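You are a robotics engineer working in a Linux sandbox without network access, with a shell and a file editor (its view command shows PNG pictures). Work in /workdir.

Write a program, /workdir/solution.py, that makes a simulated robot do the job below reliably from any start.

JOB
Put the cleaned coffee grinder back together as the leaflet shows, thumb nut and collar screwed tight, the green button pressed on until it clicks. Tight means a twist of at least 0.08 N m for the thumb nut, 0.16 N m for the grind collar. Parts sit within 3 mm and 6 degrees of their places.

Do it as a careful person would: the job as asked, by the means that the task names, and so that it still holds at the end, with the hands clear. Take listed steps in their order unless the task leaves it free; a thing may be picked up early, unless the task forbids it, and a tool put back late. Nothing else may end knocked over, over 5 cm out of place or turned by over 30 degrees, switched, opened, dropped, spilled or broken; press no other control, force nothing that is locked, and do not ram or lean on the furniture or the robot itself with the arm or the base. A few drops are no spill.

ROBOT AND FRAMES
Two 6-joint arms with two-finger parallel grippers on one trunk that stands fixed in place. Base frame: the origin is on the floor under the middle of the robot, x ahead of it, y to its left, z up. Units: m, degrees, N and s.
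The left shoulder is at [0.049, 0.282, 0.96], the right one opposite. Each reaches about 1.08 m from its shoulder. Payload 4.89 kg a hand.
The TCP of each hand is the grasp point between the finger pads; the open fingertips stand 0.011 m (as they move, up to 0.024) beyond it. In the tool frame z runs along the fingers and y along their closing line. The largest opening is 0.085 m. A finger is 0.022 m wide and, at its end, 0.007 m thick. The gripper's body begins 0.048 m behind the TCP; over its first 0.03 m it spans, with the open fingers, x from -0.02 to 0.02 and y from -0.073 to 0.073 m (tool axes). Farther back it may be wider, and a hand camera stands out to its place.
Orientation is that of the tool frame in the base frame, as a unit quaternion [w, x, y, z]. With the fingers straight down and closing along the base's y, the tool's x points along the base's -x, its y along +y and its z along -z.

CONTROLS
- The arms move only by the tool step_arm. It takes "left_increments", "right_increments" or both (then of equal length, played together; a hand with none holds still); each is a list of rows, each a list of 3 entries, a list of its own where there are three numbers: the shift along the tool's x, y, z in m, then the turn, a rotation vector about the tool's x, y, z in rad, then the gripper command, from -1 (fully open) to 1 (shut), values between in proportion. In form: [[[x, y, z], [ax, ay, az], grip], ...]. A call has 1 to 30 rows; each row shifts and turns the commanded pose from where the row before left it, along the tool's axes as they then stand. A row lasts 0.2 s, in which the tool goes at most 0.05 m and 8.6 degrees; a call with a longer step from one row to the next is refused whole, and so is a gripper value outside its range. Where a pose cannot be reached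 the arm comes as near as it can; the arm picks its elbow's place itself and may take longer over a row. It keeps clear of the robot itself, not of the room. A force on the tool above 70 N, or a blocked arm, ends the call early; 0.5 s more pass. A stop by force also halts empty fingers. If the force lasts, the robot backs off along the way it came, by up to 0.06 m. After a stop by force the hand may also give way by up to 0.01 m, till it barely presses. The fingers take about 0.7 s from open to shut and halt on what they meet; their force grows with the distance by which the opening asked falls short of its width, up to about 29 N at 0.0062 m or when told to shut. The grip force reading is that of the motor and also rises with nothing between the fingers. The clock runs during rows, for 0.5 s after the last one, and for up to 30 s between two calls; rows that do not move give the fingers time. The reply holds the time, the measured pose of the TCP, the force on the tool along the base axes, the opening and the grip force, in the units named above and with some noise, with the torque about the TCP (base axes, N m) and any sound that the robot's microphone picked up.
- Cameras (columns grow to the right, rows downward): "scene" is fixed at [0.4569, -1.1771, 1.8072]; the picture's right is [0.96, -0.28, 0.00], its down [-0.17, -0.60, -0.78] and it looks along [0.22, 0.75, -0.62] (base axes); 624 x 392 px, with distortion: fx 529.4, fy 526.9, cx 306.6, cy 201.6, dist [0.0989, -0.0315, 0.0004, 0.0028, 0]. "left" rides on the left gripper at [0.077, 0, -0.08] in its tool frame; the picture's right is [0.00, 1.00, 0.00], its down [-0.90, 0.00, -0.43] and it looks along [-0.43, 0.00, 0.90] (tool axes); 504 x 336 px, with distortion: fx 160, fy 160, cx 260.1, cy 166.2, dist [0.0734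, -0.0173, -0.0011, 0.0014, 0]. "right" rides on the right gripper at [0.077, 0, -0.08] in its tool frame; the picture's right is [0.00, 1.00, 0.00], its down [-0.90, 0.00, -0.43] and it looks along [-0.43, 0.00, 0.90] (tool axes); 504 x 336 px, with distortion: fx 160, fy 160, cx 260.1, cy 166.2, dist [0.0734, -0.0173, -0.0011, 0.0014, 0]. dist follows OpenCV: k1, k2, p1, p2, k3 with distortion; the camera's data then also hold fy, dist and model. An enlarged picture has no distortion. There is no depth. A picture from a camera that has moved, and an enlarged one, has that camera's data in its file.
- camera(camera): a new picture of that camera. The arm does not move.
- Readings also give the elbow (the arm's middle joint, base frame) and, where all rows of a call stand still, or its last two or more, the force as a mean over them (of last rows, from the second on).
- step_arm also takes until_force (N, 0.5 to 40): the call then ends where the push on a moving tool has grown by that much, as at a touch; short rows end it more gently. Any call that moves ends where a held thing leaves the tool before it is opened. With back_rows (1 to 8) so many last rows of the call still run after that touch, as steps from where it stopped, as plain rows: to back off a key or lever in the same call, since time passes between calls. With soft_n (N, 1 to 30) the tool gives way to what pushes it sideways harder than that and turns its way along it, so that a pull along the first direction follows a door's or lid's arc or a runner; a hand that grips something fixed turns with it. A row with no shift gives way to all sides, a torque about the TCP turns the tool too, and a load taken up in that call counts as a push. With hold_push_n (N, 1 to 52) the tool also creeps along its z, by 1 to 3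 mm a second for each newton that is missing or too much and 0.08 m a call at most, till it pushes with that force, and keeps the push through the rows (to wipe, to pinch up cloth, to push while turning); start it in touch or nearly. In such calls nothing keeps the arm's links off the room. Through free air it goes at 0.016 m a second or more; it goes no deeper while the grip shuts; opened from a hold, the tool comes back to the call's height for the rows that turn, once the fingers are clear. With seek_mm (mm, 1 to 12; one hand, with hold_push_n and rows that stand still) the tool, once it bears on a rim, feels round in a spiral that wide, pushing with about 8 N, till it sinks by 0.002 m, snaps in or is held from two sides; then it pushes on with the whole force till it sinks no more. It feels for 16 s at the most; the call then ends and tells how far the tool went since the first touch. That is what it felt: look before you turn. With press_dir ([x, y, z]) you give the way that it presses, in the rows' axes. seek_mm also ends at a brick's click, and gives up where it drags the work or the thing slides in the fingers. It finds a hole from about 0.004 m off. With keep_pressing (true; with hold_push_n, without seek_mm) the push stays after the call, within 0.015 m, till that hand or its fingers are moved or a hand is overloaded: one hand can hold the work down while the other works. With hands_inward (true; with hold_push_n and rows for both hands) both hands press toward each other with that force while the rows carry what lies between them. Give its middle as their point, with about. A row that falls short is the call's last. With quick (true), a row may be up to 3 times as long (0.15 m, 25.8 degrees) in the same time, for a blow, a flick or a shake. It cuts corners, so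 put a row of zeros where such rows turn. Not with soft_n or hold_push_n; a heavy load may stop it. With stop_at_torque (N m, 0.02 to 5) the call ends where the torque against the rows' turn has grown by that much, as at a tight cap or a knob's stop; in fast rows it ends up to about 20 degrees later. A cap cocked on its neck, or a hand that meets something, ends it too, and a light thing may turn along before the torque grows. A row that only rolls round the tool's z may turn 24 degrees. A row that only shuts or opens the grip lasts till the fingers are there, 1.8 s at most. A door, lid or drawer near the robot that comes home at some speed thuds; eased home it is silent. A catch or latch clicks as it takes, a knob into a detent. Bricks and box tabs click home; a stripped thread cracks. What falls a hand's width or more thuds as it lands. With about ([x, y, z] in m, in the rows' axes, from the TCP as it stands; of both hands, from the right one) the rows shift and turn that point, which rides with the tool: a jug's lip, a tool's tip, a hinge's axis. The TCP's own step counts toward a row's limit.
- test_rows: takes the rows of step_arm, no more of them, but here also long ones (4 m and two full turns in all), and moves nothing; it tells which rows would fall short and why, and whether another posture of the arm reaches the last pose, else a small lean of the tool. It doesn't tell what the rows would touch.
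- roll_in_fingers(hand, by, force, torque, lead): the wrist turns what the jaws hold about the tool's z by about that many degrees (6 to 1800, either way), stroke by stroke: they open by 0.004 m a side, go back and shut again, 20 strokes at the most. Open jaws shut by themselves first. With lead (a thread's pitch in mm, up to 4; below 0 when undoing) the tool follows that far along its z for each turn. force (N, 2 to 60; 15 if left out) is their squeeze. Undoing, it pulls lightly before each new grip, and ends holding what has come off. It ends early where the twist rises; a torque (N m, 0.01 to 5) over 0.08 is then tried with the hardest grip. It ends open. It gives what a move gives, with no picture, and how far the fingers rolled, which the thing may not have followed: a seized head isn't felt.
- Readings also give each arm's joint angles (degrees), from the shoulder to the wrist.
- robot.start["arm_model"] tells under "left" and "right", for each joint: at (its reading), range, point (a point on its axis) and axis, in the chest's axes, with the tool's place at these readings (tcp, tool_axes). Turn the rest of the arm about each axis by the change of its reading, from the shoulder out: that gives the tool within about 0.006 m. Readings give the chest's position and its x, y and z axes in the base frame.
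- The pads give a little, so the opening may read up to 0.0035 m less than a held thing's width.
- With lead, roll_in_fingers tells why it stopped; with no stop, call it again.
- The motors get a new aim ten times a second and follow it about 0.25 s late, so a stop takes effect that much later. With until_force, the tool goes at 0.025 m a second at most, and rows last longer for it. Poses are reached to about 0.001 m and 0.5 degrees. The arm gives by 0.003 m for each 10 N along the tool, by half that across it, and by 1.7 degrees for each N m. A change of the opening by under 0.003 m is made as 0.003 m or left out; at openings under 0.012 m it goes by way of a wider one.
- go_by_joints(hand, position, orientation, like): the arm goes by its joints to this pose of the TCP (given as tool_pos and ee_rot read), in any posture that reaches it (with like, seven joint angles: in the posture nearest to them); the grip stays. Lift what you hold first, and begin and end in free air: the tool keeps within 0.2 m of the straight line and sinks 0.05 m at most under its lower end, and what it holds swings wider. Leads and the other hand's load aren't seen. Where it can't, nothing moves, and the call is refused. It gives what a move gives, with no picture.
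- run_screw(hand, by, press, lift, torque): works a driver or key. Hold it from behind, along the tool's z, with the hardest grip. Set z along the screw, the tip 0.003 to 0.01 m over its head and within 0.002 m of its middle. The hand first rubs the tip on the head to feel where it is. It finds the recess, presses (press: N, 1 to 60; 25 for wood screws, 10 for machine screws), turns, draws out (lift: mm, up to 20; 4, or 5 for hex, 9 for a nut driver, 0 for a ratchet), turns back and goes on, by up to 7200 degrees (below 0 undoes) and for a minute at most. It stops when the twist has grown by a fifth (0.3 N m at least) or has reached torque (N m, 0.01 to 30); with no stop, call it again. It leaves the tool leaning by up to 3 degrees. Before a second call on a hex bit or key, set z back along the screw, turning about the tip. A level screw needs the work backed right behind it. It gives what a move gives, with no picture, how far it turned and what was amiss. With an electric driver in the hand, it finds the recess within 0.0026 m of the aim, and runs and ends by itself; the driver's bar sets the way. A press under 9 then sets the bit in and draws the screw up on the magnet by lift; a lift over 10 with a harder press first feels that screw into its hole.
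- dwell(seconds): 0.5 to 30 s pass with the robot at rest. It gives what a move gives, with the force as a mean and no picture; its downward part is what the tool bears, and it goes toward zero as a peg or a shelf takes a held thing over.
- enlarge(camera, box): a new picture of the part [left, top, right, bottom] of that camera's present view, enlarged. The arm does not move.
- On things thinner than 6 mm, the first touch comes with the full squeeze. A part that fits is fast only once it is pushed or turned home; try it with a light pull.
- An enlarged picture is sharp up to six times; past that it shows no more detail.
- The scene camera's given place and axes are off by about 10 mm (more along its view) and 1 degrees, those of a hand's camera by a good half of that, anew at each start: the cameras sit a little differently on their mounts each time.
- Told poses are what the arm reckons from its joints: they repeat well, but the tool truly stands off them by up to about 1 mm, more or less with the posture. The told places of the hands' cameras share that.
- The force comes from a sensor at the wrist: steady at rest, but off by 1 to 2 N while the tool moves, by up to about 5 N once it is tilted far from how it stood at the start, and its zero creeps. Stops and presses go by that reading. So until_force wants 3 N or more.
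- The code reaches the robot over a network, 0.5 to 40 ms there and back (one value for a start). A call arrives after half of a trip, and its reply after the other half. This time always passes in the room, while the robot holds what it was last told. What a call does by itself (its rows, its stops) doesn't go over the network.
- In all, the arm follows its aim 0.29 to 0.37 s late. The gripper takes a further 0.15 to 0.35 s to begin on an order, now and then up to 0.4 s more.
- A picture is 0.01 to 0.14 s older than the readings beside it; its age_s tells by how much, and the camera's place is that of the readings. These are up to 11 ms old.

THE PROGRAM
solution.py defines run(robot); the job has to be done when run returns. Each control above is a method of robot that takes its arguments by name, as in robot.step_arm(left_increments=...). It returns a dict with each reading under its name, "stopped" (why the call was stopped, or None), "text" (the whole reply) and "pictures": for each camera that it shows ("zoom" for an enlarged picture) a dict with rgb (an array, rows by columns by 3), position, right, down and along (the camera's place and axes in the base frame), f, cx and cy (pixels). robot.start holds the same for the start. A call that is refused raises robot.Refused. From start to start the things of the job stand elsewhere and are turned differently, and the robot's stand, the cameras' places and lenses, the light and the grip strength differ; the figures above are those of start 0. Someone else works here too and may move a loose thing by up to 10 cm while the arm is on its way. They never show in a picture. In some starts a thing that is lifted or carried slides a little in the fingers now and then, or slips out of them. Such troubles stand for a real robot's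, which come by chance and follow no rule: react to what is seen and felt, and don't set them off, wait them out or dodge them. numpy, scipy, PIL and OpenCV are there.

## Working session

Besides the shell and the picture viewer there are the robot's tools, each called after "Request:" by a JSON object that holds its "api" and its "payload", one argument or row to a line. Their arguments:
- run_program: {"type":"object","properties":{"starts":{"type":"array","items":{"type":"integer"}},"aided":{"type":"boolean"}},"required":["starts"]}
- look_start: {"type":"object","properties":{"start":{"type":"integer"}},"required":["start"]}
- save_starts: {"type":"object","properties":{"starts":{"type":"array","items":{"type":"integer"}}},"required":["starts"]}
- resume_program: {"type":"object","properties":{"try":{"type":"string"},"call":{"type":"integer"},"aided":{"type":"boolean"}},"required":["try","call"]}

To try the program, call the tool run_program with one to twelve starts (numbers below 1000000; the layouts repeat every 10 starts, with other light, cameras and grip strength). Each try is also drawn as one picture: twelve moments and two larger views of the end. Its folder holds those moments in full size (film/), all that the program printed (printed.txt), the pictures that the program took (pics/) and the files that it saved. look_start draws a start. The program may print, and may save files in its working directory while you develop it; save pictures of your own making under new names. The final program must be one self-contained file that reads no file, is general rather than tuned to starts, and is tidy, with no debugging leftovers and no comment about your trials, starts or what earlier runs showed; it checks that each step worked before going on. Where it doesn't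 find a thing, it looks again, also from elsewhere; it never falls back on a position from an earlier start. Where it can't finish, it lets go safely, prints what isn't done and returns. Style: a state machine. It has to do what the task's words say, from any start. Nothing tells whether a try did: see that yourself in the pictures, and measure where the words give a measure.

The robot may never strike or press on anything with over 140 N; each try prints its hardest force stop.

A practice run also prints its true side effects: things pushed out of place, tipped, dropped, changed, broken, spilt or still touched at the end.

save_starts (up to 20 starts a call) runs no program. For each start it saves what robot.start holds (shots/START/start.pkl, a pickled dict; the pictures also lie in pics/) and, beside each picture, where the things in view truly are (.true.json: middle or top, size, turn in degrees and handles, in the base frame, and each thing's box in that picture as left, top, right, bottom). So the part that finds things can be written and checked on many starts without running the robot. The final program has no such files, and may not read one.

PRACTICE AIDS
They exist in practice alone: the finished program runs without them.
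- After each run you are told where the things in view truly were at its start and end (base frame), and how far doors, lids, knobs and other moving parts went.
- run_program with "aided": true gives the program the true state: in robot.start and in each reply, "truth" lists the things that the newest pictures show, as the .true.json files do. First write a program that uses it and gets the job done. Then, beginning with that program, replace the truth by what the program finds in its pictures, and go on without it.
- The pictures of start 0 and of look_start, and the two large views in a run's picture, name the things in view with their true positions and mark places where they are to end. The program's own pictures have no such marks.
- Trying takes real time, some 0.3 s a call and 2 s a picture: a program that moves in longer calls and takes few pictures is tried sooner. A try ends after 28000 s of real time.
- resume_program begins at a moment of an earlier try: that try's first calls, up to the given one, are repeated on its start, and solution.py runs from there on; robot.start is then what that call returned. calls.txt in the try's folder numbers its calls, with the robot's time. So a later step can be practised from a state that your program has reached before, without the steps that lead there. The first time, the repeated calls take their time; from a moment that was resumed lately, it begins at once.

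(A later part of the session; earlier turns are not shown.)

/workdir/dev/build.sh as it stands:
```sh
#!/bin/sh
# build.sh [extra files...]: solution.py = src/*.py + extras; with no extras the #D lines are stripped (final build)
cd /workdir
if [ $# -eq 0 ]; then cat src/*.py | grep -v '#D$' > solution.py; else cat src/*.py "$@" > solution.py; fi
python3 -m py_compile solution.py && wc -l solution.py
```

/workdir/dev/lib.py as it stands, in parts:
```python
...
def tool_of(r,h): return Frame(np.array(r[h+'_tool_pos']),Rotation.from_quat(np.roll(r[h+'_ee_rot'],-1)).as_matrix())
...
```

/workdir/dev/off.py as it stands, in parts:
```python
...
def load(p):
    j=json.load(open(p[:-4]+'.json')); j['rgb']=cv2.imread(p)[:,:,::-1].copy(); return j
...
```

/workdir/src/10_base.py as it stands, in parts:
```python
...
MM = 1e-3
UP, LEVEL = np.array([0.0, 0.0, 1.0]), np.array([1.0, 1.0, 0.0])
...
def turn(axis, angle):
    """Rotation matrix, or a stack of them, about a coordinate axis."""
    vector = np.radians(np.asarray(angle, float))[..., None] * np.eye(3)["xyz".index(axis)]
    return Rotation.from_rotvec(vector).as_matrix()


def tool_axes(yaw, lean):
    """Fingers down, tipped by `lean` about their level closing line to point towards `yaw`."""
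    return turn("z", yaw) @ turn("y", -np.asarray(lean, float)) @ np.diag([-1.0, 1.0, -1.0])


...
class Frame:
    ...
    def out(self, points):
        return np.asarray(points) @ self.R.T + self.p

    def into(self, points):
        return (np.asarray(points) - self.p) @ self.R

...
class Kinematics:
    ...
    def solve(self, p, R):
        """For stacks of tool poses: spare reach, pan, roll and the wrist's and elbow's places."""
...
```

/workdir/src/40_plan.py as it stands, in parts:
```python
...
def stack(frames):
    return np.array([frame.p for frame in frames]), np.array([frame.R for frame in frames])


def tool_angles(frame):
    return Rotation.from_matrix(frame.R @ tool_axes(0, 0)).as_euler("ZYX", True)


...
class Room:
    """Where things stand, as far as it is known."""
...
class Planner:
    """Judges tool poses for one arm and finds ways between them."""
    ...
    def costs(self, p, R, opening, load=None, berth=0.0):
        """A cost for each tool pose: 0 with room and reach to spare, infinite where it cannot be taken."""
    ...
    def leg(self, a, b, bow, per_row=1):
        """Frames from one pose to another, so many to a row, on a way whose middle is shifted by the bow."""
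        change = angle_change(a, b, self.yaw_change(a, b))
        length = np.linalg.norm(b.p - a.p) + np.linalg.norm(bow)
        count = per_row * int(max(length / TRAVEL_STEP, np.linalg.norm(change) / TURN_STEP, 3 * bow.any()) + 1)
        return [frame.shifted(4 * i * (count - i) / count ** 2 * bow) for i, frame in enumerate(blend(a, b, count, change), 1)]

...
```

```bash
cd /workdir && ls runs/055_start112/film; dev/py <<'E'
for e in rec('055_start112')['log']:
    r=e['reply']
    if 'right_tool_pos' in r: T=tool_of(r,'right');print(e['n'],len(e['args'].get('right_increments',[])),T.p/MM,tool_angles(T).round(),r['right_wrist_force'],r['right_wrist_torque'],r['right_joint angles'],r['stopped'])
E
```

```text
00_1117s.png
01_1117s.png
02_1117s.png
03_1117s.png
04_1117s.png
05_1117s.png
06_1134s.png
07_1134s.png
08_1134s.png
09_1134s.png
10_1134s.png
11_1134s.png
515 2 [ 752.5  -54.7 1158.4] [-140.   30.   -0.] [-0.5, 0.5, -0.7] [-0.05, -0.13, -0.04] [13.9, 23.7, 0.0, 70.5, 121.9, 77.0, 157.4] None
516 29 [704.8 132.  989.1] [-43. -71.  -0.] [1.0, 1.6, 2.8] [0.28, 0.28, -0.25] [46.9, 59.7, 0.0, 45.5, 104.2, 160.6, 90.9] None
517 3 [735.6 120.6 864.6] [-68. -80.  25.] [113.8, -3.8, -101.5] [1.61, -4.25, 3.86] [45.6, 74.6, 0.0, 44.0, 128.8, 170.5, 83.9] stopped in row 1 (right hand): the force on the tool passed its limit at 214 N (the readings are from after the stop); the commanded pose is now the measured one
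518 3 [745.7 124.3 838.7] [-55. -79.  17.] [-14.5, -8.7, 35.2] [0.52, 2.65, 1.32] [45.1, 80.8, 0.0, 39.9, 154.4, 167.1, 58.9] stopped in row 1 (right hand): the force on the tool passed its limit at 180 N (the readings are from after the stop); the commanded pose is now the measured one
519 10 [749.8 126.5 838.5] [-48. -77.  12.] [44.3, -15.4, 19.8] [-1.15, 0.02, 3.85] [44.8, 80.6, 0.0, 40.0, 156.9, 164.7, 55.3] stopped in row 1 (right hand): the force on the tool changed by as much as was asked; the commanded pose now lies on the row's line, as far along as the tool got
520 11 [754.3 132.3 838.6] [-45. -77.  13.] [14.9, 9.3, 10.4] [0.13, 0.87, -0.95] [44.7, 82.4, 0.0, 38.1, 167.3, 162.1, 44.7] stopped in row 1 (right hand): the force on the tool passed its limit at 115 N (the readings are from after the stop); the commanded pose is now the measured one
```

View /workdir/runs/055_start112/film.png

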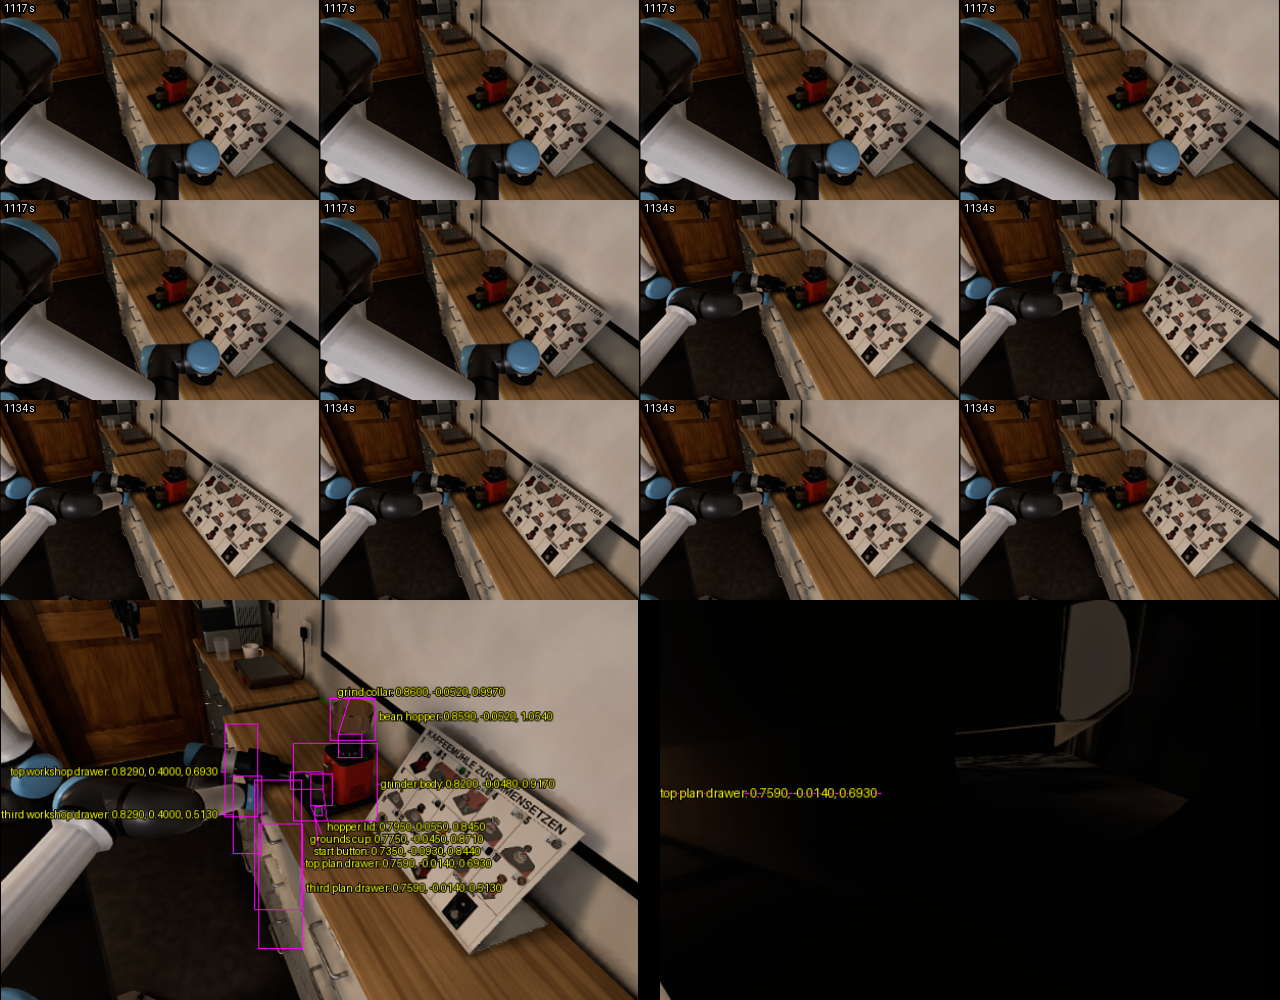

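```bash
cd /workdir && dev/py <<'E'
R=rec('055_start112');print(R['log'][1]['reply']['text'][-900:]);print(R['start']['arm_model']['right']['range'])
import glob
W=[]
for d in sorted(glob.glob('runs/0[345]*/rec.pkl')+glob.glob('/workdir/runs/0[345]*/rec.pkl')):
    if '055' in d: continue
    try: L=pickle.load(open(d,'rb'))['log']
    except Exception: continue
    for e in L:
        for h in ('left','right'):
            if h+'_increments' in e['args']:
                j=e['reply'][h+'_joint angles'];W.append((round(abs(j[5]-90)),d.split('/')[-2],e['n'],e['state'],j[4]))
W=sorted(set(W),reverse=True);print(len(W));
seen=set()
for w in W:
    if (w[1]) not in seen: seen.add(w[1]);print(w)
    if len(seen)>14: break
E
```

```text
, 0.5007, 1.2001]
left_ee_rot: [-0.002, -0.129, 0.992, 0.0]
left_wrist_force: [0.0, 0.5, -1.4]
left_wrist_torque: [-0.06, -0.01, -0.01]
left_grip_width: 0.0304
left_grasp_force: 0.1
left_joint angles: [-29.0, -10.5, 0.0, 91.0, 80.3, 90.0, -14.2]
left_elbow: [-0.0039, 0.376, 1.378]
right_tool_pos: [0.7048, 0.132, 0.9891]
right_ee_rot: [0.537, 0.301, 0.758, -0.215]
right_wrist_force: [1.0, 1.6, 2.8]
right_wrist_torque: [0.28, 0.28, -0.25]
right_grip_width: 0.0216
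right_grasp_force: 31.9
right_joint angles: [46.9, 59.7, 0.0, 45.5, 104.2, 160.6, 90.9]
right_elbow: [0.3051, -0.1471, 1.174]
right hand out of reach, approached as far as the arm can: row 25 (row 25: the arm would meet the robot's body; short by 0.014 m and 5.0 degrees)
right joints allow a turn about the tool's z of: [80.0, 0.0]
chest position: [0.0, 0.0001, 0.9601]
chest axes: [[1.0, 0.0, 0.0], [0.0, 1.0, 0.0], [0.0, 0.0, 1.0]]
[[-170.0, 170.0], [-95.0, 112.0], [0.0, 0.0], [2.0, 164.0], [-66.0, 273.0], [-170.0, 170.0], [-175.0, 175.0]]
19549
(60, '040_start83', 639, 'set_down:gasket', 83.5)
(53, '047_start92', 258, 'approach:paddle wheel', 150.0)
(52, '037_start72', 230, 'set_down:thumb nut', 112.1)
(48, '046_start92', 301, 'grasp:paddle wheel', 110.0)
(46, '050_start112', 324, 'approach:ring burr', 142.6)
(42, '041_start82', 230, 'grasp:cone burr', 154.0)
(40, '049_start107', 188, 'set_down:thumb nut', 143.1)
(40, '049_start100', 68, 'slide_in:grounds cup', 92.5)
(40, '042_start98', 123, 'slide_in:grounds cup', 87.8)
(40, '042_start90', 74, 'release:grounds cup', 96.6)
(40, '040_start81', 123, 'give_up:green button', 44.2)
(40, '039_start78', 76, 'approach:paddle wheel', 87.7)
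(40, '035_start78', 73, 'release:grounds cup', 90.4)
(40, '034_start68', 73, 'set_down:grounds cup', 91.8)
(39, '050_start118', 77, 'approach:paddle wheel', 86.0)
```

```bash
cd /workdir; dev/py <<'E'
import glob
P=[]
for d in sorted(glob.glob('/workdir/runs/0[2345]*/rec.pkl')):
    try: L=pickle.load(open(d,'rb'))['log']
    except Exception: continue
    for e in L:
        for l in e['reply']['text'].split('\n'):
            if 'out of reach' in l or 'short by' in l:
                h=l.split()[0];print(d.split('/')[-2],e['n'],e['state'],l[55:220],e['reply'].get(h+'_joint angles'))
        for h,s in (('left',-1),('right',1)):
            if h+'_increments' in e['args'] and '055' not in d:
                j=e['reply'][h+'_joint angles'];P.append((j[0],j[1],d.split('/')[-2],e['n'],h))
P.sort(reverse=True);seen=set()
for w in P:
    if w[2] not in seen and len(seen)<12: seen.add(w[2]);print(w)
E
```

```text
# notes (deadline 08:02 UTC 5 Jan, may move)
Leaflet order: button(pin on base) , cup (slide between rails under spout), paddle, cone, nut(screw), ring burr (tabs in slots), gasket, collar(screw), hopper, guard, lid
UR5e arms, bases (0.06,+-0.42,0.96); reach is tight -> leaning grasps (about closing axis) + planner. Counter z=0.822. Body front = (sin yaw,-cos yaw); layouts 0,5,8,9 face away.
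dev/mont.py OUT COLS files... (env W,G) makes montages. keep/003 = close-ups of all parts (start 1).
025_start31 252  n: row 4 (row 4: joint 3 at its end (1 is at the shoulder); short by 0.002 m and 4.0 degrees) [20.8, 65.1, 0.0, 3.7, 77.1, 80.2, 128.9]
025_start31 253  n: row 1 (row 1: joint 3 at its end (1 is at the shoulder); short by 0.002 m and 5.0 degrees) [20.8, 64.5, 0.0, 5.0, 77.5, 80.4, 127.1]
025_start31 256  n: row 2 (row 2: joint 3 at its end (1 is at the shoulder); short by 0.008 m and 0.0 degrees) [20.8, 65.8, 0.0, 1.1, 75.3, 80.3, 127.1]
025_start31 258  n: row 1 (row 1: joint 3 at its end (1 is at the shoulder); short by 0.002 m and 6.0 degrees) [20.8, 65.7, 0.0, 1.4, 75.2, 80.5, 125.8]
025_start31 259  n: row 1 (row 1: joint 3 at its end (1 is at the shoulder); short by 0.003 m and 5.0 degrees) [20.8, 64.5, 0.0, 3.9, 76.3, 80.7, 124.2]
025_start31 262  n: row 2 (row 2: joint 3 at its end (1 is at the shoulder); short by 0.008 m and 0.0 degrees) [20.8, 65.1, 0.0, 1.8, 75.0, 80.7, 124.2]
025_start31 264  n: row 1 (row 1: joint 3 at its end (1 is at the shoulder); short by 0.002 m and 6.0 degrees) [20.8, 64.5, 0.0, 2.9, 75.3, 80.6, 123.1]
025_start31 265  n: row 1 (row 1: joint 3 at its end (1 is at the shoulder); short by 0.003 m and 5.0 degrees) [20.8, 63.5, 0.0, 5.3, 76.5, 80.9, 121.6]
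025_start31 268  n: row 2 (row 2: joint 3 at its end (1 is at the shoulder); short by 0.008 m and 0.0 degrees) [20.8, 64.3, 0.0, 2.5, 74.6, 80.8, 121.6]
025_start31 269  n: row 1 (row 1: joint 3 at its end (1 is at the shoulder); short by 0.004 m and 5.0 degrees) [21.0, 65.0, 0.0, 1.2, 73.7, 81.5, 122.2]
025_start31 270  n: row 3 (row 3: joint 3 at its end (1 is at the shoulder); short by 0.003 m and 3.0 degrees) [21.5, 64.9, 0.0, 1.9, 73.9, 83.5, 125.2]
025_start31 274  n: row 2 (row 2: joint 3 at its end (1 is at the shoulder); short by 0.005 m and 0.0 degrees) [21.5, 64.6, 0.0, 1.1, 73.2, 83.5, 125.2]
029_start45 110 search:grounds cup n: row 16 (row 16: joint 3 at its end (1 is at the shoulder); short by 0.031 m and 1.0 degrees) [24.0, 55.7, 0.0, 3.3, 72.3, 95.9, 23.7]
030_start49 477  n: row 5 (row 5: joint 3 at its end (1 is at the shoulder); short by 0.005 m and 0.0 degrees) [11.4, 75.9, 0.0, 2.2, 62.5, 85.9, 18.0]
033_start54 190 far:cone burr an: row 4 (row 4: joint 3 at its end (1 is at the shoulder); short by 0.01 m and 0.0 degrees) [23.3, 57.0, 0.0, 1.2, 72.2, 96.1, 22.3]
033_start55 221 far:ring burr n: row 4 (row 4: joint 3 at its end (1 is at the shoulder); short by 0.026 m and 0.0 degrees) [24.6, 57.0, 0.0, 1.1, 71.9, 96.1, 23.6]
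040_start85 127 search:green button n: row 8 (row 8: joint 3 at its end (1 is at the shoulder); short by 0.031 m and 1.0 degrees) [23.9, 56.5, 0.0, 1.7, 71.3, 95.6, 23.4]
040_start85 271 search:green button n: row 8 (row 8: joint 3 at its end (1 is at the shoulder); short by 0.031 m and 1.0 degrees) [23.9, 56.8, 0.0, 1.1, 71.0, 95.7, 23.2]
040_start85 416 search:green button n: row 8 (row 8: joint 3 at its end (1 is at the shoulder); short by 0.029 m and 1.0 degrees) [23.9, 56.7, 0.0, 1.1, 71.0, 95.3, 23.1]
041_start84 456 search:ring burr an: row 16 (row 16: joint 3 at its end (1 is at the shoulder); short by 0.011 m and 0.0 degrees) [22.7, 55.2, 0.0, 4.6, 73.8, 95.7, 22.5]
049_start104 136 search:green button an: row 8 (row 8: joint 3 at its end (1 is at the shoulder); short by 0.011 m and 0.0 degrees) [23.0, 54.9, 0.0, 5.3, 74.2, 95.8, 22.5]
049_start104 310 search:green button an: row 16 (row 16: joint 3 at its end (1 is at the shoulder); short by 0.014 m and 0.0 degrees) [22.7, 56.8, 0.0, 1.5, 71.6, 95.6, 22.6]
049_start104 529 search:green button an: row 16 (row 16: joint 3 at its end (1 is at the shoulder); short by 0.011 m and 0.0 degrees) [22.9, 55.3, 0.0, 4.8, 73.9, 95.8, 22.6]
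049_start104 696 search:green button an: row 8 (row 8: joint 3 at its end (1 is at the shoulder); short by 0.011 m and 0.0 degrees) [22.9, 56.6, 0.0, 1.8, 72.3, 95.7, 22.4]
049_start104 908 search:green button an: row 8 (row 8: joint 3 at its end (1 is at the shoulder); short by 0.011 m and 0.0 degrees) [23.0, 56.5, 0.0, 2.0, 72.2, 95.8, 22.3]
049_start104 1120 search:green button an: row 8 (row 8: joint 3 at its end (1 is at the shoulder); short by 0.011 m and 0.0 degrees) [23.1, 56.9, 0.0, 1.2, 71.8, 95.9, 22.4]
049_start104 1338 search:green button an: row 16 (row 16: joint 3 at its end (1 is at the shoulder); short by 0.011 m and 0.0 degrees) [23.0, 57.0, 0.0, 1.3, 72.1, 95.9, 22.9]
049_start104 1507 search:green button an: row 8 (row 8: joint 3 at its end (1 is at the shoulder); short by 0.011 m and 0.0 degrees) [22.9, 55.8, 0.0, 3.5, 72.9, 95.4, 22.4]
049_start104 1674 search:green button an: row 8 (row 8: joint 3 at its end (1 is at the shoulder); short by 0.011 m and 0.0 degrees) [22.9, 57.0, 0.0, 1.1, 71.9, 95.6, 22.3]
049_start104 1848 search:green button an: row 16 (row 16: joint 3 at its end (1 is at the shoulder); short by 0.011 m and 0.0 degrees) [23.0, 56.7, 0.0, 1.7, 72.2, 95.9, 22.7]
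049_start104 2017 search:green button an: row 8 (row 8: joint 3 at its end (1 is at the shoulder); short by 0.011 m and 0.0 degrees) [22.9, 56.7, 0.0, 1.8, 72.1, 95.7, 22.4]
049_start104 2193 search:green button an: row 16 (row 16: joint 3 at its end (1 is at the shoulder); short by 0.011 m and 0.0 degrees) [22.9, 56.3, 0.0, 2.9, 73.1, 96.0, 22.5]
049_start104 2402 search:green button an: row 8 (row 8: joint 3 at its end (1 is at the shoulder); short by 0.011 m and 0.0 degrees) [22.9, 56.6, 0.0, 2.0, 72.2, 95.7, 22.4]
050_start114 132 search:green button an: row 8 (row 8: joint 3 at its end (1 is at the shoulder); short by 0.01 m and 0.0 degrees) [23.0, 55.5, 0.0, 4.0, 73.6, 95.7, 22.5]
055_start112 516  an: row 25 (row 25: the arm would meet the robot's body; short by 0.014 m and 5.0 degrees) [46.9, 59.7, 0.0, 45.5, 104.2, 160.6, 90.9]
(42.7, 65.1, '037_start72', 229, 'right')
(41.8, 56.6, '035_start75', 247, 'left')
(40.6, 56.5, '036_start70', 124, 'left')
(40.0, 24.9, '049_start109', 75, 'right')
(39.4, 63.1, '049_start106', 152, 'right')
(39.1, 62.5, '042_start91', 100, 'right')
(39.1, 62.3, '050_start111', 130, 'right')
(39.1, 62.3, '034_start61', 100, 'right')
(39.1, 60.8, '024_start31', 94, 'right')
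(39.1, 60.7, '049_start101', 131, 'right')
(39.1, 58.9, '035_start71', 98, 'right')
(39.0, 59.0, '052_start112', 554, 'right')
```

```bash
cd /workdir && cat > dev/x_reach.py <<'E'
def _HOOK(job):
    rng=np.random.default_rng(0); out=[]
    room=Room(Frame(np.array([5,5,.822])))
    for arm in job.arms:
        pl=Planner(arm,room); n=0
        while n<260:
            g=Frame(np.array([rng.uniform(.5,1.05),rng.uniform(-.4,.75)*arm.outward,rng.choice([.85,.88,.95,1.05,1.19])]),tool_axes(rng.uniform(-180,180),rng.uniform(-70,70)))
            if not np.isfinite(pl.costs(*stack([g]),.04)[0]): continue
            spare,pan,roll,_=arm.kinematics.solve(*stack([g]))
            side=np.degrees(np.arcsin(g.R[:,2]@turn('z',pan[0])[:,1]))
            if abs(side)<42 and -pan[0]*arm.outward<36 and rng.random()>.15: continue
            way=pl.leg(arm.pose,g,0*UP)
            if len(way)>30 or not np.isfinite(pl.costs(*stack(way),.04)).all(): continue
            poses=[arm.pose]+way
            rows=[[a.into(b.p).tolist(), Rotation.from_matrix(a.R.T @ b.R).as_rotvec().round(9).tolist(), -1] for a,b in zip(poses,poses[1:])]
            r=job.robot._r.test_rows(**{arm.side+'_increments':rows}); n+=1
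            out.append((arm.side,g.p,g.R,spare[0],pan[0],roll[0],side,len(rows),r['text'],stack(way)))
    _pk.dump(out,open('reach.pkl','wb'))
E
dev/build.sh dev/rec.py dev/x_reach.py
```

```text
2261 solution.py
```

Request:
{"api": "run_program", "payload": {
  "starts": [112],
  "aided": true
}}

```text
start 112: the program ran to its end; ended at 17 s after 520 calls; force stops 0; side effects: none; picture: runs/056_start112/film.png
truly, at the start (base frame, m): grinder body middle [0.82, -0.048, 0.917], turned -95.0 degrees; paddle wheel middle [0.73, 0.1, 0.828], turned 35.0 degrees; cone burr middle [0.805, 0.069, 0.831], turned -111.0 degrees; ring burr middle [0.876, 0.087, 0.835], turned -9.0 degrees; gasket middle [0.994, 0.012, 0.827], turned -77.0 degrees; bean hopper middle [0.711, -0.205, 0.864], turned -74.0 degrees; finger guard middle [0.746, 0.324, 0.849], turned -161.0 degrees; hopper lid middle [0.642, -0.528, 0.836], turned 164.0 degrees; grounds cup middle [1.001, 0.223, 0.857], turned -166.0 degrees; thumb nut middle [0.753, -0.358, 0.829], turned 104.0 degrees; grind collar middle [0.825, 0.236, 0.847], turned 112.0 degrees; start button middle [0.901, 0.177, 0.829], turned 84.0 degrees
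truly, at the end (base frame, m): grinder body middle [0.82, -0.048, 0.917], turned -95.0 degrees; paddle wheel middle [0.73, 0.1, 0.828], turned 35.0 degrees; cone burr middle [0.805, 0.069, 0.831], turned -111.0 degrees; ring burr middle [0.876, 0.087, 0.835], turned -9.0 degrees; gasket middle [0.994, 0.012, 0.827], turned -77.0 degrees; bean hopper middle [0.711, -0.205, 0.864], turned -74.0 degrees; finger guard middle [0.746, 0.324, 0.849], turned -161.0 degrees; hopper lid middle [0.642, -0.528, 0.836], turned 164.0 degrees; grounds cup middle [1.001, 0.223, 0.857], turned -166.0 degrees; thumb nut middle [0.753, -0.358, 0.829], turned 104.0 degrees; grind collar middle [0.825, 0.236, 0.847], turned 112.0 degrees; start button middle [0.901, 0.177, 0.829], turned 84.0 degrees
last  calls 0 time 0 cpu 3
```

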